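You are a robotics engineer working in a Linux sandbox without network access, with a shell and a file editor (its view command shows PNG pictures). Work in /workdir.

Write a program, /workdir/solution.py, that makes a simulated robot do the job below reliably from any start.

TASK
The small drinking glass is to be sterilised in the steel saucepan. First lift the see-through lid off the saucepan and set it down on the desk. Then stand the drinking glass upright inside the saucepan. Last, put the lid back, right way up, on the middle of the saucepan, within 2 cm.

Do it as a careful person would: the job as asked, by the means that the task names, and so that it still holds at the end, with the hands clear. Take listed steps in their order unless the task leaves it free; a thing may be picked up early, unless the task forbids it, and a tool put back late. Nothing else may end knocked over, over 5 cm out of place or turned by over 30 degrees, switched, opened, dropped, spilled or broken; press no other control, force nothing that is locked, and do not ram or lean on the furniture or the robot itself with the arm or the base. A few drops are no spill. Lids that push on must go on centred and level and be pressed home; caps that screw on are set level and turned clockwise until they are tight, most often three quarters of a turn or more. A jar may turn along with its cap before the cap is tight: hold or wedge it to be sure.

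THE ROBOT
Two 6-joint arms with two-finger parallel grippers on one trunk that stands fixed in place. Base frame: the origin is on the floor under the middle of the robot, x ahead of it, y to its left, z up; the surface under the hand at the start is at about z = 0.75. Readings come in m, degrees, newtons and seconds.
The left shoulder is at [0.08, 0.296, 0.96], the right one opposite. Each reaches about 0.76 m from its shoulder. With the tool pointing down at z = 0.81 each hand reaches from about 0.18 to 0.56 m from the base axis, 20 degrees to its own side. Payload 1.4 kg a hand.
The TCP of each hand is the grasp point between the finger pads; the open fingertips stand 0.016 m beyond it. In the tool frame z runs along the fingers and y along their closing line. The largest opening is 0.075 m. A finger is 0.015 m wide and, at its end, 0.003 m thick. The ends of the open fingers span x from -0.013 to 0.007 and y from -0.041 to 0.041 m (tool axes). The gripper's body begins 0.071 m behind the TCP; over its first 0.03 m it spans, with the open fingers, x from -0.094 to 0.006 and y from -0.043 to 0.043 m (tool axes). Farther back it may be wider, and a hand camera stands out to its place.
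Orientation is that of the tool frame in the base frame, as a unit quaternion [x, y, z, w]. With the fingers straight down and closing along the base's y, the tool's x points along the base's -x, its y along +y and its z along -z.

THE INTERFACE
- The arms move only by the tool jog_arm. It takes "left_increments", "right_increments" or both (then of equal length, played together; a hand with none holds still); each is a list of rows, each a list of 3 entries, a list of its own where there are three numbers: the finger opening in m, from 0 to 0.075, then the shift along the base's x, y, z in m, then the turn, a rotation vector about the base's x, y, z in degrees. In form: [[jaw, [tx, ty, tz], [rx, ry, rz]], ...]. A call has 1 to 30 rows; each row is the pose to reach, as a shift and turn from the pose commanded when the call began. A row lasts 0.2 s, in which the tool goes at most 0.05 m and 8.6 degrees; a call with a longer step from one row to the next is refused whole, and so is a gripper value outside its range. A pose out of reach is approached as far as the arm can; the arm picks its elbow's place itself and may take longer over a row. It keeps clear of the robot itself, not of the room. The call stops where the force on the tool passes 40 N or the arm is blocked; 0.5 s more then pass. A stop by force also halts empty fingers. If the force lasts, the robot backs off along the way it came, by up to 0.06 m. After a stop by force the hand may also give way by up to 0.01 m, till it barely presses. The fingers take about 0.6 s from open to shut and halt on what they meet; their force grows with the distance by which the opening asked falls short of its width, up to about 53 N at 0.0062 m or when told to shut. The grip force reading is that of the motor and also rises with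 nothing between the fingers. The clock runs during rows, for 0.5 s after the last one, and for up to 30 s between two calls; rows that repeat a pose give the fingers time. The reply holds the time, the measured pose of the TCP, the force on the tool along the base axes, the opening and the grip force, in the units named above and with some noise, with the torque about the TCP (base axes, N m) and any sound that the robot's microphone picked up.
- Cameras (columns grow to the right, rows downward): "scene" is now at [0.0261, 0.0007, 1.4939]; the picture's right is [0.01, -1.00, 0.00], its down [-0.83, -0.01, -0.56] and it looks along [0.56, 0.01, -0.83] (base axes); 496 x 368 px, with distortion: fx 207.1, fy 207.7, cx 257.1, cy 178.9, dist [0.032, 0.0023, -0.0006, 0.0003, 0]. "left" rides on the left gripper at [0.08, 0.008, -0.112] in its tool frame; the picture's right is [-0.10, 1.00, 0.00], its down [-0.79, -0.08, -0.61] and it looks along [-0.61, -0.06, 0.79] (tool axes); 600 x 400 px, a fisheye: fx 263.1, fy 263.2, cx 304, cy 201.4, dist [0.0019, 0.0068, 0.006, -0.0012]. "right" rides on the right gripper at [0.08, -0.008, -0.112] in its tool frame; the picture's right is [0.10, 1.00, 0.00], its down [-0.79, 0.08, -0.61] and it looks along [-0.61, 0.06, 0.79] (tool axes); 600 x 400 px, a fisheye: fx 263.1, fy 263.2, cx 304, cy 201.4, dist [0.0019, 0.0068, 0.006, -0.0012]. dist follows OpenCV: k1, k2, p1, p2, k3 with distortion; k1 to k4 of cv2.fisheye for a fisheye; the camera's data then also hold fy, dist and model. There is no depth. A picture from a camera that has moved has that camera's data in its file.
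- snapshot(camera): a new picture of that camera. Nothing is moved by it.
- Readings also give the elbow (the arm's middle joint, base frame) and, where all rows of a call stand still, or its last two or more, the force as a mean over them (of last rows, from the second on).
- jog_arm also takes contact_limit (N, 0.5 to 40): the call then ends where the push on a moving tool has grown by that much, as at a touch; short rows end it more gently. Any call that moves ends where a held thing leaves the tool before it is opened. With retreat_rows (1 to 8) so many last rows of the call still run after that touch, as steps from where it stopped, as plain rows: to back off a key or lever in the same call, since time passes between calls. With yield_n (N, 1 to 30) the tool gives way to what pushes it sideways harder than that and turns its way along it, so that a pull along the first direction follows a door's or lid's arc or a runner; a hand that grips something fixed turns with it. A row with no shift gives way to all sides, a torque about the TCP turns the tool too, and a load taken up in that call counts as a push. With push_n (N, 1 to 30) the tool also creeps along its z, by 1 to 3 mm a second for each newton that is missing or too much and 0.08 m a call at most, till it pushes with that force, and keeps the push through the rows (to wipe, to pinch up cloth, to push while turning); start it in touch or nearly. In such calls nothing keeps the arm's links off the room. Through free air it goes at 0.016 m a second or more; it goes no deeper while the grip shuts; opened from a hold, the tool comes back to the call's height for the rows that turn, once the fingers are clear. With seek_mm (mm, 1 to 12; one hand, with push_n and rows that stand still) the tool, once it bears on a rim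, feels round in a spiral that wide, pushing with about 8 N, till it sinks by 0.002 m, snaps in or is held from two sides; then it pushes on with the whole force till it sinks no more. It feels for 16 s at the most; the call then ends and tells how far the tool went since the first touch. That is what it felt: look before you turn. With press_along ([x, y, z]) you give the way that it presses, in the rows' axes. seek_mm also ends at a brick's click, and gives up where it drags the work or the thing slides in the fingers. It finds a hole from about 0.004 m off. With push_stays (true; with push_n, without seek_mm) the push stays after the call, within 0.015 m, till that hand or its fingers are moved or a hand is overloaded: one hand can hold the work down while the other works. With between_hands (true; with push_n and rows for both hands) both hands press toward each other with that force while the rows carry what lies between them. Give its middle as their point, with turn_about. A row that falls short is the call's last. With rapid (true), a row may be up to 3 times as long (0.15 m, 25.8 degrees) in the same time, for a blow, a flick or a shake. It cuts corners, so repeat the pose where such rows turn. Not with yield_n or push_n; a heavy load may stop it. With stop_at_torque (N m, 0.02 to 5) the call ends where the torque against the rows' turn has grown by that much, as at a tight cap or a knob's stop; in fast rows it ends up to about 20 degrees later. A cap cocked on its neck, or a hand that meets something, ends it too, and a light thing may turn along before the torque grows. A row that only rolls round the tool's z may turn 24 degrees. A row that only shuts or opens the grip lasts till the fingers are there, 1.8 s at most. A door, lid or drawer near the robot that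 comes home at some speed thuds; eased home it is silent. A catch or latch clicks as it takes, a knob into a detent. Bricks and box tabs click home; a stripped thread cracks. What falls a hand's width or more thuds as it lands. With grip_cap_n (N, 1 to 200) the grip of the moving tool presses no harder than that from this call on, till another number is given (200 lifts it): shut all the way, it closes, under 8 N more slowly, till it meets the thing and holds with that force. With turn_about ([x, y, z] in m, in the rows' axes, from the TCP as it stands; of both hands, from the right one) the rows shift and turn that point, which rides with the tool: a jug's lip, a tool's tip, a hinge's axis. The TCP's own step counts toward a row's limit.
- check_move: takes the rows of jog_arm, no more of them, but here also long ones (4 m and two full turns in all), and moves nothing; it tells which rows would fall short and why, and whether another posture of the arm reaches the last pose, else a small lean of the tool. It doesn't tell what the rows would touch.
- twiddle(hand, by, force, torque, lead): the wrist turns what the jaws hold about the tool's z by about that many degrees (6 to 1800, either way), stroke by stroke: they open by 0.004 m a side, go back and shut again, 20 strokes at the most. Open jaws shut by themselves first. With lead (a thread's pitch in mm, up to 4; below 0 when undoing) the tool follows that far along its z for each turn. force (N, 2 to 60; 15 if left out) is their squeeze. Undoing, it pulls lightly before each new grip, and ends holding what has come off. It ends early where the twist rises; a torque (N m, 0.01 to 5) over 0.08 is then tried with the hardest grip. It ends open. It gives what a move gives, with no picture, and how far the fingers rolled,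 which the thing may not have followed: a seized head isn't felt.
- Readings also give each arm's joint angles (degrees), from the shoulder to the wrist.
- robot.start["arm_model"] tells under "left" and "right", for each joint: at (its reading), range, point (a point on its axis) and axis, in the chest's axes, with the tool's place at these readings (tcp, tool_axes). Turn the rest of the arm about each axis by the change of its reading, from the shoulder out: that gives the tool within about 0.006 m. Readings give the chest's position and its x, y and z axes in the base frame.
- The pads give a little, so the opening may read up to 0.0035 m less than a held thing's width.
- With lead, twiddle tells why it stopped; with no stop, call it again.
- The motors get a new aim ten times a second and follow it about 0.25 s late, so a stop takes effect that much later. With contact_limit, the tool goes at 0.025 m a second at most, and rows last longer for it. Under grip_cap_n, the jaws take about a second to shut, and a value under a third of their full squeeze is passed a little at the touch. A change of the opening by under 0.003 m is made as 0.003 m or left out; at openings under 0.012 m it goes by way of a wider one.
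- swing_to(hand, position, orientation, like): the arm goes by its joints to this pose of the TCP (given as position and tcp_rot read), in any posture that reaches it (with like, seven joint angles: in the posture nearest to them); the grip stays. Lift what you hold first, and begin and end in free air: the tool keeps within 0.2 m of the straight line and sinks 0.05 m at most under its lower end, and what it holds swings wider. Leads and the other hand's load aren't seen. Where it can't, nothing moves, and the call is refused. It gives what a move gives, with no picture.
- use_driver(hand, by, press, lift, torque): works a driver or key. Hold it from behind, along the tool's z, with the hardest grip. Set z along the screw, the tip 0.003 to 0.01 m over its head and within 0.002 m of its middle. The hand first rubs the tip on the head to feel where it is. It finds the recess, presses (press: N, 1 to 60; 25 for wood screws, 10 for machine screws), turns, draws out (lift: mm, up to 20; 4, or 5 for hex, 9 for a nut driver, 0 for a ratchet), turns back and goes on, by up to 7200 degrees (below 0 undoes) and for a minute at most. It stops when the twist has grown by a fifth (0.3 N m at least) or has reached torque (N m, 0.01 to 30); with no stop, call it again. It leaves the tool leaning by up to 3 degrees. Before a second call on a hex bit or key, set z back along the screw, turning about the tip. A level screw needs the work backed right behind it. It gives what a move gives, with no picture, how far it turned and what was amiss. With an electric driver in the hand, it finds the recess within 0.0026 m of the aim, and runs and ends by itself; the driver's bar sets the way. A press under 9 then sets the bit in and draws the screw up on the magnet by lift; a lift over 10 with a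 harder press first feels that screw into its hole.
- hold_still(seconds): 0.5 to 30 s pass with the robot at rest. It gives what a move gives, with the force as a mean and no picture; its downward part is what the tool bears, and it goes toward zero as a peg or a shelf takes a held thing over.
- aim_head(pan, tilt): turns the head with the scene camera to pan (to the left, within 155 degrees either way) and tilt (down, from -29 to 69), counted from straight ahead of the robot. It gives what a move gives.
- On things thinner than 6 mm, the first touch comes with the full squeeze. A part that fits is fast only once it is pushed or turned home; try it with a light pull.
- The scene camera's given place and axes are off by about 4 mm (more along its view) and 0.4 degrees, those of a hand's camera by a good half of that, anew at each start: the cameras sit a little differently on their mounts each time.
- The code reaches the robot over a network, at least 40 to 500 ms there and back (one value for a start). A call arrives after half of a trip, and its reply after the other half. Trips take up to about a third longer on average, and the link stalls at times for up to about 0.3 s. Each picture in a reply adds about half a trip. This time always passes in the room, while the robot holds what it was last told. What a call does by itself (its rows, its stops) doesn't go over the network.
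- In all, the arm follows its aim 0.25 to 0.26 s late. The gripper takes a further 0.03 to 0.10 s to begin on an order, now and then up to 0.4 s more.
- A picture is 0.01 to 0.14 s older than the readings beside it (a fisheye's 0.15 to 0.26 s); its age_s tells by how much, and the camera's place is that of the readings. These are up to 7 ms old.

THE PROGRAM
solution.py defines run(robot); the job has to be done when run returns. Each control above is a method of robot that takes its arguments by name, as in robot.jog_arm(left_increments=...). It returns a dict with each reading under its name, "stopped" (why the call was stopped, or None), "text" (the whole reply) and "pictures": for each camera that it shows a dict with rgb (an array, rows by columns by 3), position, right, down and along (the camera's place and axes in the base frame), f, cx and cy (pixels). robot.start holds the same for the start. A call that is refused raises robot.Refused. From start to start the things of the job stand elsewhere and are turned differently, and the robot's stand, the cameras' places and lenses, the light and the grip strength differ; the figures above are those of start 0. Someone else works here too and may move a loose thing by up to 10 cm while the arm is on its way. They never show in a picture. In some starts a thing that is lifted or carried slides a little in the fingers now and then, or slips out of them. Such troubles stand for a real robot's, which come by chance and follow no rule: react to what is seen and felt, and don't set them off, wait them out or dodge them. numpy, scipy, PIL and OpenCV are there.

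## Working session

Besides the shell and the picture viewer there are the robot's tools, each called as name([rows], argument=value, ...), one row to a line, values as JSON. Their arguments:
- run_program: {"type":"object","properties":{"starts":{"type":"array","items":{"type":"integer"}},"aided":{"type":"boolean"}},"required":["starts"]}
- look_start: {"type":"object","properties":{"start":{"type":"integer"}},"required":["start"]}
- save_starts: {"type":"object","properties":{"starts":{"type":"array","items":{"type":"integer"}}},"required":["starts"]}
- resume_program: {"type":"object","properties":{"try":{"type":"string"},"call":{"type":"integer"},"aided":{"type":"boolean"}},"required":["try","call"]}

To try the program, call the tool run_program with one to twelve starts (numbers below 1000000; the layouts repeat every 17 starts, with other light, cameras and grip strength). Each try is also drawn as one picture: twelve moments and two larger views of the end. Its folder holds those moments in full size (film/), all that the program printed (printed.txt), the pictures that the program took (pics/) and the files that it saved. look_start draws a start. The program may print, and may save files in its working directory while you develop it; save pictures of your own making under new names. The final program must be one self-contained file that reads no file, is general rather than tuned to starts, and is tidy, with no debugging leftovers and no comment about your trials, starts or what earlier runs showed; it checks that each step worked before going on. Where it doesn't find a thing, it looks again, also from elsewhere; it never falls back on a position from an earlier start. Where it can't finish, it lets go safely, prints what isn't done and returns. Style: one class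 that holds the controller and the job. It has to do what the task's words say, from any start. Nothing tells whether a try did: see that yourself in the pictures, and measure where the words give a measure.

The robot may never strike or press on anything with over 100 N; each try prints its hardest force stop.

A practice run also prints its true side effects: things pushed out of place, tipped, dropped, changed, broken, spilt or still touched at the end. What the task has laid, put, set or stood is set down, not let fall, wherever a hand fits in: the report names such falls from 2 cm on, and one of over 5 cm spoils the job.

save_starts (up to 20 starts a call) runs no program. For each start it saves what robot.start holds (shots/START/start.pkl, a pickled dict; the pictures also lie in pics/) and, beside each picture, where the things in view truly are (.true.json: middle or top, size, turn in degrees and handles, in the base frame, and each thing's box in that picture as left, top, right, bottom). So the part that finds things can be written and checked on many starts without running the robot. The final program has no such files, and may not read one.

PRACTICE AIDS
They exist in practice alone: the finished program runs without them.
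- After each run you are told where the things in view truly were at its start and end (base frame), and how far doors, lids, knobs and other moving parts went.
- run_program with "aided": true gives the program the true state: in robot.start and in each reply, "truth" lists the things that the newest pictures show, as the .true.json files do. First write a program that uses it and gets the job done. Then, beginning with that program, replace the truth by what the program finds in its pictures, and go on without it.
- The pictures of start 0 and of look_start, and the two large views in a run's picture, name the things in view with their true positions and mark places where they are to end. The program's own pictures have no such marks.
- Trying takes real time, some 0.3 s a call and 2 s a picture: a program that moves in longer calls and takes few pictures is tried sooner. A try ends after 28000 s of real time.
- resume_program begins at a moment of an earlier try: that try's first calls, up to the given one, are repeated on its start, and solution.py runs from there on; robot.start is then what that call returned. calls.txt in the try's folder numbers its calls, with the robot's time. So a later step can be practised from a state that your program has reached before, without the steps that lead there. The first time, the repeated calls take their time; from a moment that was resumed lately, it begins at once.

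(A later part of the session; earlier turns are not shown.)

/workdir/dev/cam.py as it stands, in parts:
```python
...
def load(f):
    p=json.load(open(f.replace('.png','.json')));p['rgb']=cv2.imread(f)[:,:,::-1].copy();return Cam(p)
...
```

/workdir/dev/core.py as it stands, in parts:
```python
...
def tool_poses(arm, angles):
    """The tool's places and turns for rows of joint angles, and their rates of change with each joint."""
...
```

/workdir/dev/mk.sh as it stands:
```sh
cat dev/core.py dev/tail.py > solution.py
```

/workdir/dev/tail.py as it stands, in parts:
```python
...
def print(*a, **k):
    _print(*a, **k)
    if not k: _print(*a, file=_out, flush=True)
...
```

```bash
cd /workdir; sh dev/mk.sh
```

```text
(no output)
```

run_program(starts=[0,11,8,10], aided=true)

```text
start 0: the program ran to its end; ended at 263 s after 152 calls; force stops 0; side effects: none; picture: runs/010_start0/film.png
truly, at the start (base frame, m): saucepan lid middle [0.572, 0.131, 0.865], turned 38.0 degrees; repair desk top [0.672, 0.1, 0.75], turned -90.0 degrees; small glass middle [0.314, 0.006, 0.786], turned -21.0 degrees; saucepan top [0.572, 0.131, 0.755], turned 38.0 degrees; saucepan middle [0.638, 0.182, 0.799], turned 38.0 degrees
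truly, at the end (base frame, m): saucepan lid middle [0.572, 0.133, 0.866], turned 42.0 degrees; repair desk top [0.672, 0.1, 0.75], turned -90.0 degrees; small glass middle [0.577, 0.131, 0.791], turned 7.0 degrees; saucepan top [0.571, 0.131, 0.755], turned 38.0 degrees; saucepan middle [0.637, 0.182, 0.799], turned 38.0 degrees
truly, parts that move: lid latch turns from 0 (shut) to 60 (open) degrees: -0 at the start, -0 to -0 on the way, -0 at the end; cook lever slides from 0 (shut) to 12 (open) mm: -0 at the start, -0 to -0 on the way, -0 at the end; power bank button slides from 0 (shut) to 1 (open) mm: -0 at the start, -0 to -0 on the way, -0 at the end
Setback: the left hand stays 4 cm short of its place.
Setback: the left hand stays 5 cm short of its place.
Done: the glass stands in the saucepan and the lid is back on.

start 11: the program ran to its end; ended at 428 s after 192 calls; force stops 0; side effects: none; picture: runs/010_start11/film.png
truly, at the start (base frame, m): saucepan lid middle [0.669, 0.02, 0.865], turned 137.0 degrees; repair desk top [0.722, 0.05, 0.75], turned -90.0 degrees; small glass middle [0.359, -0.164, 0.786], turned -148.0 degrees; saucepan middle [0.608, 0.076, 0.799], turned 137.0 degrees
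truly, at the end (base frame, m): saucepan lid middle [0.426, 0.501, 0.779], turned -169.0 degrees; repair desk top [0.722, 0.05, 0.75], turned -90.0 degrees; small glass middle [0.359, -0.164, 0.786], turned -149.0 degrees; saucepan top [0.667, 0.02, 0.755], turned 137.0 degrees; saucepan middle [0.606, 0.077, 0.799], turned 137.0 degrees; microfibre cloth middle [0.696, -0.43, 0.772], its own corners [[0.726, -0.342, 0.753], [0.808, -0.51, 0.757], [0.666, -0.511, 0.759], [0.638, -0.35, 0.753]], 38% lying open
truly, parts that move: lid latch turns from 0 (shut) to 60 (open) degrees: -0 at the start, -0 to -0 on the way, -0 at the end; cook lever slides from 0 (shut) to 12 (open) mm: -0 at the start, -0 to -0 on the way, -0 at the end; rice cooker lid turns from 0 (shut) to 93 (open) degrees: -0 at the start, -0 to -0 on the way, -0 at the end
Setback: the lid is not seen in the fingers.
Setback: the glass is 11 cm from where it was seen.
Setback: the glass is 4 cm from where it was seen.
Setback: the glass is 10 cm from where it was seen.
Setback: the glass is 9 cm from where it was seen.
Setback: the glass is 11 cm from where it was seen.
Setback: the glass is 5 cm from where it was seen.
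Setback: the glass is 4 cm from where it was seen.
Setback: the glass is 10 cm from where it was seen.
Setback: the glass is 10 cm from where it was seen.
Setback: the glass is 11 cm from where it was seen.
Setback: the glass is 9 cm from where it was seen.
Setback: the glass is 8 cm from where it was seen.
Setback: the glass is 7 cm from where it was seen.
Setback: the glass is 3 cm from where it was seen.
Not done.

start 8: the program ran to its end; ended at 223 s after 103 calls; force stops 0; side effects: none; picture: runs/010_start8/film.png
truly, at the start (base frame, m): saucepan lid middle [0.535, 0.19, 0.865], turned 96.0 degrees; small glass middle [0.508, -0.112, 0.786], turned 144.0 degrees; saucepan top [0.535, 0.19, 0.755], turned 96.0 degrees; saucepan middle [0.526, 0.273, 0.799], turned 96.0 degrees
truly, at the end (base frame, m): saucepan lid middle [0.534, 0.19, 0.865], turned 98.0 degrees; repair desk top [0.672, 0.15, 0.75], turned -90.0 degrees; small glass middle [0.552, 0.186, 0.791], turned 173.0 degrees; saucepan top [0.535, 0.19, 0.755], turned 96.0 degrees; saucepan middle [0.526, 0.273, 0.799], turned 96.0 degrees
truly, parts that move: lid latch turns from 0 (shut) to 60 (open) degrees: -0 at the start, -0 to -0 on the way, -0 at the end; cook lever slides from 0 (shut) to 12 (open) mm: -0 at the start, -0 to -0 on the way, -0 at the end; pen button slides from 0 (shut) to 5 (open) mm: -0 at the start, -0 to -0 on the way, -0 at the end
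Done: the glass stands in the saucepan and the lid is back on.

start 10: the program ran to its end; ended at 178 s after 105 calls; force stops 0; side effects: none; picture: runs/010_start10/film.png
truly, at the start (base frame, m): saucepan lid middle [0.604, -0.087, 0.865], turned 103.0 degrees; repair desk top [0.672, 0.05, 0.75], turned -90.0 degrees; small glass middle [0.328, -0.09, 0.786], turned -104.0 degrees; saucepan top [0.604, -0.087, 0.755], turned 103.0 degrees; saucepan middle [0.585, -0.006, 0.799], turned 103.0 degrees
truly, at the end (base frame, m): saucepan lid middle [0.605, -0.087, 0.866], turned 100.0 degrees; repair desk top [0.672, 0.05, 0.75], turned -90.0 degrees; small glass middle [0.611, -0.085, 0.791], turned -118.0 degrees; saucepan top [0.604, -0.088, 0.755], turned 103.0 degrees; saucepan middle [0.585, -0.006, 0.799], turned 103.0 degrees
truly, parts that move: lid latch turns from 0 (shut) to 60 (open) degrees: -0 at the start, -0 to -0 on the way, -0 at the end; rice cooker lid turns from 0 (shut) to 93 (open) degrees: -0 at the start, -0 to -0 on the way, -0 at the end; cook lever slides from 0 (shut) to 12 (open) mm: -0 at the start, -0 to -0 on the way, -0 at the end
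Done: the glass stands in the saucepan and the lid is back on.
```

```bash
cd /workdir; ls runs/010_start0; grep -n -B14 -A8 Setback runs/010_start0/log.txt | cut -c1-200; echo; sed -n 1,75p runs/010_start11/log.txt | cut -c1-200
```

```text
calls.txt
film
film.png
log.pkl
log.txt
moves.pkl
pics
printed.txt
solution.py
124-    find lid [0.539  0.1436 0.8863] d=[ 0.3  0.  -0. ] n=[-0.1  0.1] share 0.62 sup 0.86
125-    find saucepan [0.5734 0.1354 0.8412] d=[ 1.   1.9 -0.4] n=[0.8 0.3] share 0.60 sup 1.00
126-   #96 seat_lid/move l at [0.5715 0.1372 0.9145] err [-1.6  0.8  0.2] [ 0.  -0.3 -0.1] sag [ 0.  -0.4 -1.5 -0.4] el 23 F [8.8, -2.5, -1.4] w 0.0398
127-   #97 set_down/move l at [0.5734 0.1354 0.9042] err [ 0.3 -1.   0.9] [-0.1 -0.  -0.1] sag [ 0.   0.6 -3.4  0.6] el 25 F [5.3, -2.3, -1.7] w 0.0398
128-   #98 seat_lid/set_down l at [0.5729 0.1362 0.8937] err [-0.2 -0.2 -0.6] [-0.1  0.1 -0.1] sag [-0.   0.1 -2.2 -0.1] el 32 F [-9.3, 2.4, -6.3] w 0.0398
129-   #99 seat_lid/set_down l at [0.5733 0.1354 0.8938] err [ 0.2 -1.   4.5] [-0.2 -0.1 -0.2] sag [-0.   0.1 -2.2 -0.1] el 32 F [-2.1, 0.6, -3.1] w 0.0398
130-   #100 seat_lid/set_down l at [0.575  0.1354 0.8911] err [ 1.9 -1.   6.8] [-0.4 -0.5 -0.2] sag [-0.   0.1 -2.2 -0.1] el 33 F [0.6, -1.1, -1.4] w 0.0398
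131-   #101 seat_lid/set_down l at [0.5728 0.1359 0.8871] err [-2.2  0.5 -2. ] [ 0.1  0.6 -0. ] sag [0. 0. 0. 0.] el 35 F [4.1, -1.2, 0.3] w 0.0398
132-  fingers#102 0.075 0.0748 0.0 [0.5723 0.1351 0.8866]
133-   #103 set_down/move l at [0.549  0.1434 0.899 ] err [-20.3   6.1 -37.1] [1.9 6.6 0.2] sag [0. 0. 0. 0.] el 23 F [-0.7, 0.7, -0.6] w 0.0748
134-   #104 set_down/move l at [0.5433 0.1453 0.8937] err [-26.    8.  -42.4] [ 2.8  8.6 -0.1] sag [ 0.   0.9 -2.8  1.4] el 20 F [1.1, -0.2, 0.8] w 0.0748
135-   #105 set_down/move l at [0.5536 0.1424 0.9159] err [-15.7   5.1 -20.2] [ 1.3  4.5 -0.1] sag [-0.  -0.1 -2.8  0.1] el 20 F [-5.9, 2.2, 1.0] w 0.0748
136-   #106 set_down/move l at [0.5483 0.1435 0.892 ] err [-21.    6.2 -44.1] [ 2.4  7.5 -0. ] sag [ 0.   0.9 -2.8  0.4] el 21 F [3.3, -1.4, 2.3] w 0.0748
137-   #107 set_down/move l at [0.5466 0.1444 0.9048] err [-22.7   7.1 -31.3] [1.9 6.5 0. ] sag [-0.   0.1 -3.4  0.6] el 25 F [2.2, 0.1, -0.9] w 0.0748
138:Setback: the left hand stays 4 cm short of its place.
139-   #108 rise/move l at [0.5228 0.1517 0.8992] err [-21.4   6.5 -30.8] [ 2.1  6.6 -0.1] sag [0. 0. 0. 0.] el 20 F [0.1, 1.2, 1.9] w 0.0748
140-   #109 rise/move l at [0.5197 0.1534 0.8924] err [-24.5   8.2 -37.6] [ 2.2  8.  -0.2] sag [-0.   0.4  0.   0.3] el 20 F [0.0, -1.0, 0.5] w 0.0748
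141-   #110 rise/move l at [0.5211 0.1511 0.8934] err [-23.1   5.9 -36.6] [ 2.4  7.4 -0.1] sag [0.1 0.1 0.  0.1] el 20 F [1.1, -0.1, -1.2] w 0.0748
142-   #111 rise/move l at [0.5212 0.1537 0.8998] err [-23.    8.5 -30.2] [2.1 7.  0.3] sag [-0.1 -0.1  0.   0.3] el 20 F [-0.2, -1.1, 0.7] w 0.0748
143-   #112 rise/move l at [0.5179 0.1524 0.8864] err [-26.3   7.2 -43.6] [ 2.8  8.4 -0. ] sag [0.1 0.4 0.  0.2] el 24 F [-1.6, 1.2, -0.3] w 0.0748
144:Setback: the left hand stays 5 cm short of its place.
145-   #113 rise/move l at [0.5093 0.156  0.9314] err [-4.5  2.2  1.4] [-0.9 -2.4  0. ] sag [0. 0. 0. 0.] el 27 F [-6.1, 1.8, -0.3] w 0.0748
146-   #114 rise/move l at [0.5136 0.1537 0.9219] err [-0.2 -0.1 -8.1] [-0.6 -2.  -0.1] sag [ 0.1  1.1 -1.3  0.7] el 24 F [4.4, -1.1, 0.5] w 0.0748
147-   #115 rise/move l at [0.4804 0.1661 0.9414] err [-4.4  2.5 -8.6] [0.3 1.3 0.1] sag [ 0.1 -0.2  0.2  0.7] el 39 F [-3.8, 1.3, -4.3] w 0.0748
148-   #116 park/move l at [0.2878 0.3796 1.1134] err [-2.1 -0.3 13.4] [ 0.3 -0.9  0.1] sag [ 0.2  0.4 -2.7  1.8] el 102 F [1.3, -2.5, -2.1] w 0.0748
149-  LOOK 22 #118 t=208.3 survey scene [('n lid', [0.571, 0.132, 0.865], 0), ('glass', [0.577, 0.131, 0.791], 0), ('cepan', [0.637, 0.182, 0.799], 0)]
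150-  desk True pan [0.5636 0.1312 0.846 ] handle 36.0 lid [0.5636 0.1312 0.85  ] glass None
151-PLAN left 25 -15 [0.564, 0.131, 0.889] 0.2
152-   #119 pick/move l at [0.526  0.1551 0.9733] err [-0.1 -0.9 -0.7] [0.2 0.3 0. ] sag [ 0.3  0.3 -0.3  0.3] el 48 F [-6.5, 0.7, -2.1] w 0.0748

   #1 park/move l at [0.2875 0.3797 1.1007] err [-2.5 -0.1  0.7] [-0.1 -0.3  0. ] sag [0. 0. 0. 0.] el 108 F [2.4, -1.5, 3.4] w 0.0751
   #2 park/move r at [ 0.2879 -0.3802  1.1007] err [-2.1  0.   0.7] [ 0.1  0.1 -0.2] sag [0. 0. 0. 0.] el 108 F [0.5, 1.4, 2.6] w 0.0751
  LOOK 0 #4 t=8.8 survey scene [('n lid', [0.669, 0.02, 0.865], 0), ('glass', [0.359, -0.164, 0.786], 0), ('cepan', [0.608, 0.076, 0.799], 0)]
  desk True pan [0.6715 0.0174 0.846 ] handle 136.0 lid [0.6715 0.0174 0.85  ] glass [ 0.3576 -0.1682  0.821 ]
PLAN left 55 0 [0.671, 0.017, 0.889] 3.1
   #5 pick/move l at [0.6298 0.0338 0.97  ] err [-0.8 -2.4 -4. ] [0.1 0.1 0.1] sag [ 0.3  0.5 -0.1 -0.2] el 60 F [-6.1, 4.3, -1.6] w 0.0751
  LOOK 1 #6 t=16.0 pick/sight left [('n lid', [0.669, 0.02, 0.865], 0), ('glass', [0.359, -0.164, 0.786], 0), ('cepan', [0.608, 0.076, 0.799], 0)]
    find lid [0.6701 0.0152 0.846 ] d=[-1.4 -2.1 -4. ] n=[1.5 0.7] share 0.58 sup 0.85
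   #7 pick/move l at [0.6562 0.0235 0.9214] err [-0.8 -0.8 -0.5] [ 0.2  0.1 -0. ] sag [ 0.1  0.3 -0.5  0.2] el 51 F [-7.6, 3.1, -1.8] w 0.0751
  LOOK 2 #8 t=18.6 pick/sight left [('n lid', [0.669, 0.02, 0.865], 0), ('glass', [0.359, -0.164, 0.786], 0), ('cepan', [0.608, 0.076, 0.799], 0)]
    find lid [0.6747 0.0194 0.8464] d=[ 1.3  2.7 -0.5] n=[ 0.2 -0.2] share 0.69 sup 0.85
   #9 pick/move l at [0.6726 0.021  0.8861] err [-0.5  0.9  0.6] [0.1 0.1 0.1] sag [-0.   0.2 -0.4  0. ] el 45 F [-8.1, 2.7, 0.1] w 0.0751
  LOOK 3 #10 t=21.3 pick/sight left [('n lid', [0.669, 0.02, 0.865], 0), ('glass', [0.359, -0.164, 0.786], 0), ('cepan', [0.608, 0.076, 0.799], 0)]
    find lid [0.6748 0.019  0.8458] d=[-0.1 -0.2 -0.7] n=[ 0.7 -0.3] share 0.56 sup 0.56
  fingers#11 0.0 0.0396 54.2 [0.6736 0.0205 0.8858]
   #12 pick/move l at [0.6725 0.0209 0.8873] err [ -0.1  -0.1 -10.8] [ 0.2  0.3 -0.1] sag [ 0.   0.4 -0.5 -0.1] el 44 F [-3.0, 0.9, -4.3] w 0.0396
   #13 pick/move l at [0.672  0.0211 0.888 ] err [ -0.6   0.1 -10.1] [0.2 0.5 0. ] sag [ 0.  -0.2 -1.1  0.8] el 44 F [0.7, -1.1, -5.5] w 0.0396
   #14 pick/move l at [0.6683 0.0224 0.8918] err [-4.3  1.4 -6.3] [ 0.7  1.6 -0.1] sag [-0.  -0.7 -1.7  1.4] el 43 F [7.5, -3.6, -2.4] w 0.0396
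   #15 pick/move l at [0.6684 0.0222 0.8921] err [-4.2  1.2 -6. ] [ 0.5  1.4 -0.2] sag [-0.  -1.  -1.4  0. ] el 43 F [11.5, -5.0, -2.4] w 0.0396
   #16 pick/move l at [0.6689 0.0213 0.891 ] err [-3.7  0.3 -7.1] [ 0.5  1.2 -0. ] sag [-0.  -1.2 -1.3 -1.1] el 44 F [-8.7, 4.4, -4.8] w 0.0396
   #17 pick/move l at [0.6708 0.0228 0.9075] err [-1.8  1.8 -6.6] [0.4 0.8 0.1] sag [-0.1 -1.4 -1.5 -1.7] el 40 F [3.3, -2.9, -2.5] w 0.0396
   #18 pick/move l at [0.6723 0.0211 0.9153] err [-0.3  0.1  1.2] [ 0.   0.1 -0. ] sag [-0.1 -1.5 -1.9 -1.8] el 39 F [-1.8, -0.1, -5.0] w 0.0396
  LOOK 4 #19 t=33.2 pick left [('n lid', [0.668, 0.021, 0.892], 0), ('glass', [0.359, -0.164, 0.786], 0), ('cepan', [0.606, 0.077, 0.799], 0)]
    find lid None
Setback: the lid is not seen in the fingers.
   #20 rise/move l at [0.6712 0.022  0.9262] err [ 0.2  0.3 -3.8] [0. 0. 0.] sag [-0.  -1.6 -1.5 -2.3] el 37 F [0.3, -1.2, -5.0] w 0.0396
   #21 rise/move l at [0.6404 0.0359 0.9529] err [-0.1  0.1  2.9] [ 0.1  0.3 -0. ] sag [-0.  -1.5 -2.4 -1.5] el 55 F [7.9, -4.1, -2.6] w 0.0396
PLAN left 55 0 [0.43, 0.5, 0.803] 3.2
   #22 carry/move l at [0.4305 0.5005 0.9571] err [0.5 0.5 7.1] [ 0.6 -0.5  0.1] sag [-0.  -1.6 -1.5 -2.5] el 126 F [-2.8, -2.4, -4.3] w 0.0396
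   #23 set_asid/move l at [0.4278 0.5008 0.8413] err [1.2 1.7 2. ] [ 0.  -0.1  0.2] sag [-0.1 -1.  -1.2 -2.8] el 139 F [0.7, -0.4, -0.2] w 0.0396
   #24 set_down/move l at [0.4274 0.4989 0.8217] err [ 0.8 -0.2  0.4] [ 0.  -0.2 -0. ] sag [-0.  -0.9 -0.8 -3.2] el 141 F [0.3, -0.2, -0.5] w 0.0396
   #25 set_asid/set_down l at [0.4261 0.4995 0.8114] err [-0.5  0.4 -0.9] [-0.   0.2  0.2] sag [-0.1 -0.9 -0.8 -3.1] el 141 F [-0.3, -0.9, -1.1] w 0.0396
   #26 set_asid/set_down l at [0.427  0.499  0.8076] err [ 0.4 -0.1  0.3] [0.  0.1 0. ] sag [-0.1 -0.9 -0.8 -3.1] el 141 F [0.4, 0.5, 0.4] w 0.0396
   #27 set_asid/set_down l at [0.4265 0.5003 0.8029] err [-0.1  1.2  0.6] [0.  0.  0.2] sag [-0.1 -0.9 -0.8 -3.1] el 141 F [0.8, -0.6, 0.8] w 0.0396
   #28 set_asid/set_down l at [0.4281 0.4993 0.8002] err [1.5 0.2 2.9] [ 0.3 -0.3  0. ] sag [-0.1 -0.9 -0.8 -3.1] el 141 F [-0.9, 0.4, 1.1] w 0.0396
   #29 set_asid/set_down l at [0.4296 0.5024 0.7987] err [3.  3.3 6.4] [ 0.8 -0.9  0.2] sag [-0.1 -0.9 -0.8 -3.1] el 141 F [-1.5, -0.2, 1.8] w 0.0398
   #30 set_asid/set_down l at [0.4295 0.5024 0.7978] err [-0.1  0.   1.1] [ 0.2  0.1 -0.1] sag [0. 0. 0. 0.] el 141 F [-3.0, -1.6, 2.9] w 0.0398
  fingers#31 0.075 0.0747 0.1 [0.4296 0.5023 0.798 ]
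   #32 set_down/move l at [0.425  0.5003 0.8443] err [0.7 0.8 0.6] [ 0.2  0.1 -0.1] sag [0. 0. 0. 0.] el 141 F [0.6, -0.6, -3.3] w 0.0747
   #33 set_down/move l at [0.3917 0.4809 0.8849] err [1.6 0.  1.2] [ 0.1 -0.7 -0. ] sag [ 0.  -0.   0.2 -0.1] el 147 F [3.0, 1.7, -1.5] w 0.0747
   #34 rise/move l at [0.3883 0.4785 0.9296] err [ 0.6 -0.2 -0.4] [ 0.2 -0.3 -0.1] sag [0. 0. 0. 0.] el 142 F [0.8, -0.6, -3.3] w 0.0747
   #35 rise/move l at [0.3623 0.4653 0.9529] err [1.3 1.1 2.9] [ 0.  -0.4  0.1] sag [-0.1 -0.  -0.3  0.6] el 143 F [3.7, 0.9, 1.1] w 0.0747
   #36 park/move l at [0.2897 0.3801 1.096 ] err [-0.3  0.3 -4. ] [-0.3  0.8 -0. ] sag [ 0.  -0.   0.   0.6] el 107 F [-0.6, -0.2, -3.7] w 0.0747
  LOOK 5 #38 t=71.8 survey scene [('n lid', [0.426, 0.501, 0.779], 0), ('glass', [0.359, -0.164, 0.786], 0), ('cepan', [0.606, 0.077, 0.799], 0)]
  desk True pan [0.6668 0.0177 0.846 ] handle 134.0 lid [0.4227 0.4998 0.764 ] glass [ 0.3576 -0.1683  0.821 ]
PLAN left 50 0 [0.358, -0.168, 0.81] 1.7
   #39 pick/move l at [ 0.3318 -0.1291  0.9513] err [-1.7  1.2  1.3] [0.1 0.3 0.2] sag [ 0.1 -0.3 -0.3  0.5] el 98 F [-2.4, 3.2, -0.7] w 0.0747
   #40 pick/move l at [ 0.3341 -0.1306  0.8967] err [ 0.6 -0.3  1.7] [-0.  -0.3  0.1] sag [ 0.1 -0.  -0.3  0.1] el 105 F [0.0, -0.1, 1.1] w 0.0747
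  LOOK 6 #41 t=81.5 pick/sight left [('n lid', [0.426, 0.501, 0.779], 0), ('glass', [0.359, -0.164, 0.786], 0), ('cepan', [0.606, 0.077, 0.799], 0)]
    find glass [ 0.3608 -0.1659  0.8251] d=[3.1 2.4 4.1] n=[-0.3  0.4] share 1.00 sup 1.00
   #42 pick/move l at [ 0.3499 -0.1497  0.8483] err [-0.8  0.5 -1.4] [ 0.5  0.2 -0.2] sag [ 0.   0.1 -0.2 -0. ] el 102 F [-2.7, 2.5, 1.3] w 0.0747
  LOOK 7 #43 t=84.0 pick/sight left [('n lid', [0.426, 0.501, 0.779], 0), ('glass', [0.359, -0.164, 0.786], 0), ('cepan', [0.606, 0.077, 0.799], 0)]
    find glass [ 0.3619 -0.1658  0.8242] d=[ 1.5 -0.4 -0.5] n=[-0.3  0.1] share 1.00 sup 1.00
   #44 pick/move l at [ 0.3609 -0.1649  0.8139] err [ 0.2 -0.8  0.8] [-0.3 -0.1 -0.1] sag [-0.  -0.  -0.  -0.5] el 99 F [-2.5, 2.6, 1.6] w 0.0747
  LOOK 8 #45 t=86.7 pick/sight left [('n lid', [0.426, 0.501, 0.779], 0), ('glass', [0.359, -0.164, 0.786], 0), ('cepan', [0.606, 0.077, 0.799], 0)]
    find glass [ 0.4598 -0.1228  0.8111] d=[ 98.  43. -13.] n=[5.1 0.9] share 0.93 sup 0.93
Setback: the glass is 11 cm from where it was seen.
   #46 rise/move l at [ 0.3578 -0.1602  0.8594] err [-0.4  0.5 -4.5] [0. 0. 0.] sag [0. 0. 0. 0.] el 98 F [-0.5, 0.5, -2.7] w 0.0747
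   #47 rise/move l at [ 0.343  -0.1349  0.9502] err [0.8 0.4 0.2] [-0.  -0.1  0. ] sag [-0.  -0.3 -0.4  0.7] el 97 F [-0.5, -0.2, -2.0] w 0.0747
   #48 park/move l at [0.289  0.3794 1.0995] err [-1.  -0.4 -0.5] [-0.3  0.4 -0. ] sag [ 0.1 -0.3 -0.5  0.8] el 107 F [-0.5, -1.2, -3.1] w 0.0747
  LOOK 9 #50 t=98.9 survey scene [('n lid', [0.426, 0.501, 0.779], 0), ('glass', [0.359, -0.164, 0.786], 0), ('cepan', [0.606, 0.077, 0.799], 0)]
  desk True pan [0.6668 0.0176 0.846 ] handle 134.0 lid [0.4227 0.4997 0.764 ] glass [ 0.3575 -0.1683  0.821 ]
PLAN left 50 -15 [0.358, -0.168, 0.81] 1.8
   #51 pick/move l at [ 0.3433 -0.1244  0.9535] err [-0.8  1.   3.5] [-0.1 -0.1  0.5] sag [ 0.2 -0.4 -0.3  0.4] el 96 F [-3.1, 3.7, -1.4] w 0.0747
   #52 pick/move l at [ 0.345  -0.1263  0.8967] err [ 0.9 -0.9  1.7] [-0.  -0.1  0.3] sag [ 0.1  0.1 -0.5  0.3] el 103 F [-0.3, -0.5, 2.2] w 0.0747
  LOOK 10 #53 t=108.6 pick/sight left [('n lid', [0.426, 0.501, 0.779], 0), ('glass', [0.359, -0.164, 0.786], 0), ('cepan', [0.606, 0.077, 0.799], 0)]
    find glass [ 0.3592 -0.1662  0.8243] d=[1.7 2.1 3.3] n=[0.4 0.2] share 1.00 sup 1.00
   #54 pick/move l at [ 0.3531 -0.1473  0.8475] err [-1.2  1.4 -1.7] [ 0.4  0.2 -0.8] sag [ 0.   0.1 -0.2  0.1] el 100 F [-2.9, 3.8, 0.6] w 0.0747
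  LOOK 11 #55 t=111.1 pick/sight left [('n lid', [0.426, 0.501, 0.779], 0), ('glass', [0.359, -0.164, 0.786], 0), ('cepan', [0.606, 0.077, 0.799], 0)]
    find glass [ 0.3583 -0.1682  0.8243] d=[-1.4 -2.2  0. ] n=[0.1 0.2] share 0.94 sup 0.94
   #56 pick/move l at [ 0.3582 -0.1688  0.816 ] err [ 0.4 -2.6  2.8] [-0.4 -0.4 -0.2] sag [ 0.1  0.  -0.1 -0.3] el 96 F [-0.4, 1.7, 1.1] w 0.0747
   #57 pick/move l at [ 0.3591 -0.1659  0.8139] err [1.3 0.3 0.7] [-0.1 -0.   0. ] sag [ 0.1  0.1  0.1 -0.1] el 96 F [-0.3, -1.2, 1.3] w 0.0747
  LOOK 12 #58 t=115.0 pick/sight left [('n lid', [0.426, 0.501, 0.779], 0), ('glass', [0.359, -0.164, 0.786], 0), ('cepan', [0.606, 0.077, 0.799], 0)]
    find glass [ 0.3772 -0.2     0.8019] d=[ 18.8 -31.9 -22.3] n=[-0.  -7.8] share 0.98 sup 0.98
Setback: the glass is 4 cm from where it was seen.
```

```bash
cd /workdir; python3 dev/show.py runs/010_start11 1-4 6-8 12 16
```

```text
(no output)
```

View /workdir/dev/a.png

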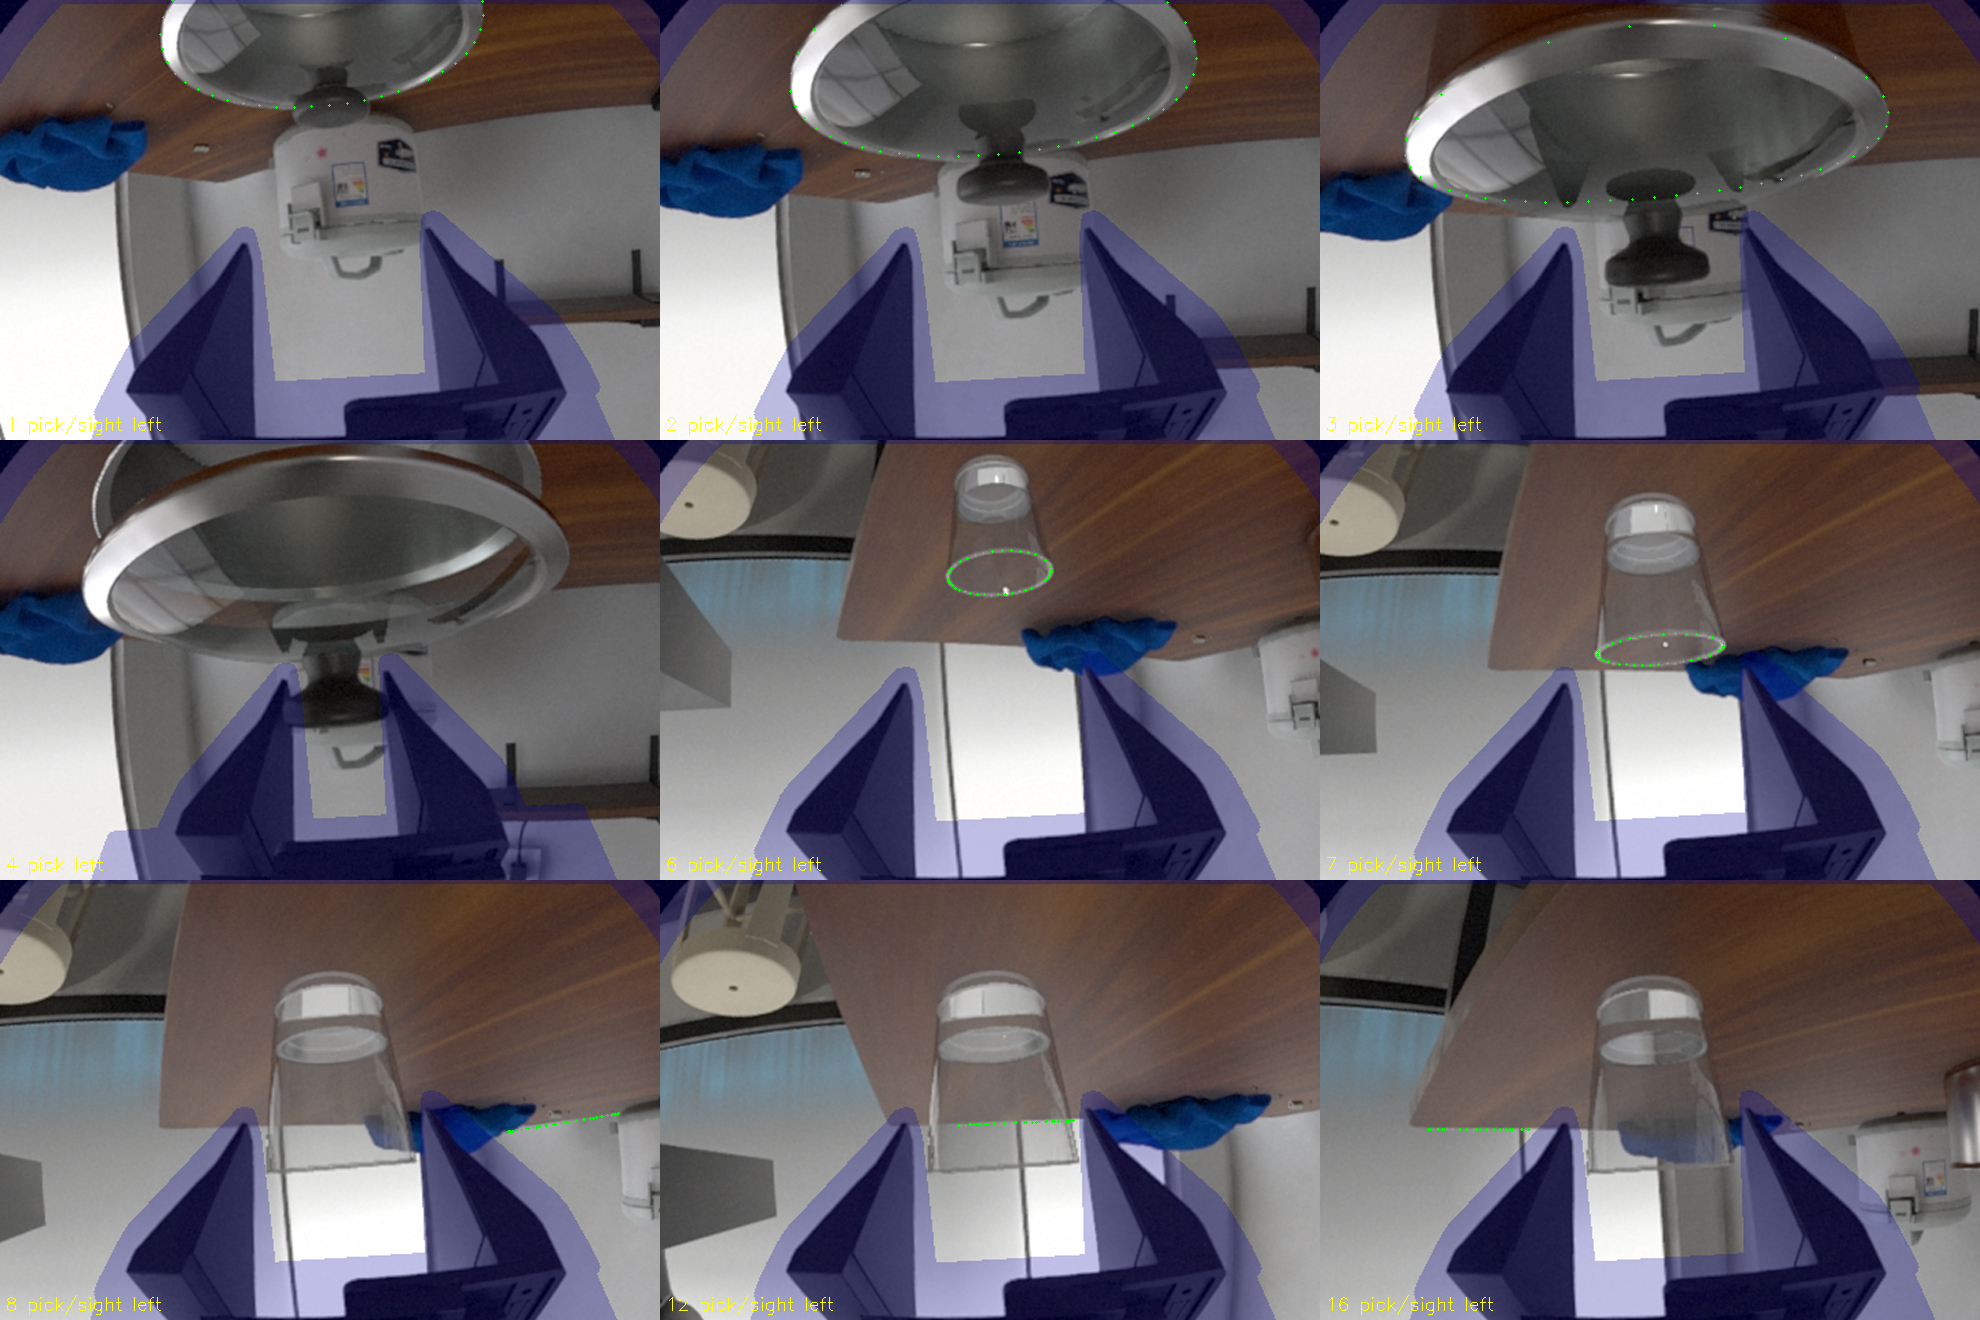

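```bash
cd /workdir; cat > dev/fitsag.py <<'E'
import sys,pickle,glob;sys.path.insert(0,'dev')
from core import *
np.set_printoptions(precision=2,suppress=True,linewidth=200)
for d in sys.argv[1:]:
    M=pickle.load(open(d+'/moves.pkl','rb'))
    print(d,len(M))
    for j in range(6):
        A=[];b=[]
        for m in M:
            if m['who'][1]=='set_down' or m['who'][0]=='pick' and m['held']: continue
            if np.degrees(m['q1'][2])<38 or abs(np.degrees(m['q1'][j]-m['q0'][j]))<(1.5 if j in(1,2,3) else .5): continue
            arm=Record(**m['arm']);lev=tool_poses(arm,m['q1'][None])[2][0,j,2]
            s=np.sign(m['q1'][j]-m['q0'][j])
            A.append([1,s,lev*(m['held']=='lid'),lev*(m['held']=='glass')]);b.append(np.degrees(m['qc'][j]-m['q1'][j]))
        A=np.array(A);b=np.array(b);w=np.ones(len(b))
        for _ in range(8):
            x=np.linalg.solve(A.T@(A*w[:,None])+1e-5*np.eye(4),A.T@(w*b));r=b-A@x;w=1/(1+(r/.25)**2)
        print('  j',j,len(b),'off, fric, lid, glass',x,'mad',np.median(np.abs(r)).round(2))
E
python3 dev/fitsag.py runs/010_*; grep PLAN runs/010_start0/log.txt
```

```text
runs/010_start0 108
  j 0 22 off, fric, lid, glass [0.03 0.27 0.   0.  ] mad 0.11
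  j 1 45 off, fric, lid, glass [0.04 0.56 2.54 0.89] mad 0.19
  j 2 48 off, fric, lid, glass [0.01 0.27 2.06 1.06] mad 0.27
  j 3 47 off, fric, lid, glass [-0.06  0.26 18.12  9.99] mad 0.34
  j 4 17 off, fric, lid, glass [-0.11  0.06  9.24 -1.04] mad 0.05
  j 5 17 off, fric, lid, glass [ -0.15   0.06 -13.44   6.39] mad 0.18
runs/010_start10 71
  j 0 19 off, fric, lid, glass [0.01 0.09 0.   0.  ] mad 0.15
  j 1 39 off, fric, lid, glass [-0.07  0.58  2.21  0.14] mad 0.17
  j 2 37 off, fric, lid, glass [-0.21  0.44  1.36  0.14] mad 0.28
  j 3 40 off, fric, lid, glass [-0.03  0.47 15.67  7.  ] mad 0.17
  j 4 11 off, fric, lid, glass [0.19 0.22 8.74 3.09] mad 0.14
  j 5 11 off, fric, lid, glass [ -0.1   -0.01   1.9  -29.54] mad 0.05
runs/010_start11 119
  j 0 61 off, fric, lid, glass [0.05 0.21 0.   0.  ] mad 0.07
  j 1 103 off, fric, lid, glass [0.02 0.76 2.57 0.  ] mad 0.11
  j 2 86 off, fric, lid, glass [-0.33  0.39  2.36  0.  ] mad 0.23
  j 3 101 off, fric, lid, glass [ 0.24  0.38 17.47  0.  ] mad 0.21
  j 4 59 off, fric, lid, glass [-0.06  0.14 18.05  0.  ] mad 0.23
  j 5 57 off, fric, lid, glass [0.01 0.15 0.   0.  ] mad 0.15
runs/010_start8 69
  j 0 15 off, fric, lid, glass [0.09 0.09 0.   0.  ] mad 0.17
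  j 1 40 off, fric, lid, glass [-0.12  0.65  1.79  0.53] mad 0.18
  j 2 37 off, fric, lid, glass [0.03 0.43 2.55 1.05] mad 0.27
  j 3 40 off, fric, lid, glass [-0.26  0.4  15.28  2.94] mad 0.17
  j 4 15 off, fric, lid, glass [ 0.02 -0.05 14.26 -6.13] mad 0.11
  j 5 14 off, fric, lid, glass [ -0.14   0.04   3.2  -12.34] mad 0.18
PLAN left 25 0 [0.564, 0.13, 0.889] 0.0
PLAN left 25 0 [0.4, 0.305, 0.803] 0.2
PLAN left 20 0 [0.307, 0.007, 0.81] 0.0
PLAN left 20 0 [0.562, 0.13, 0.815] 0.6
PLAN left 25 0 [0.396, 0.306, 0.803] 0.0
PLAN left 25 0 [0.562, 0.13, 0.889] 0.0
PLAN left 25 -15 [0.564, 0.131, 0.889] 0.2
PLAN left 25 -15 [0.564, 0.131, 0.889] 0.2
```

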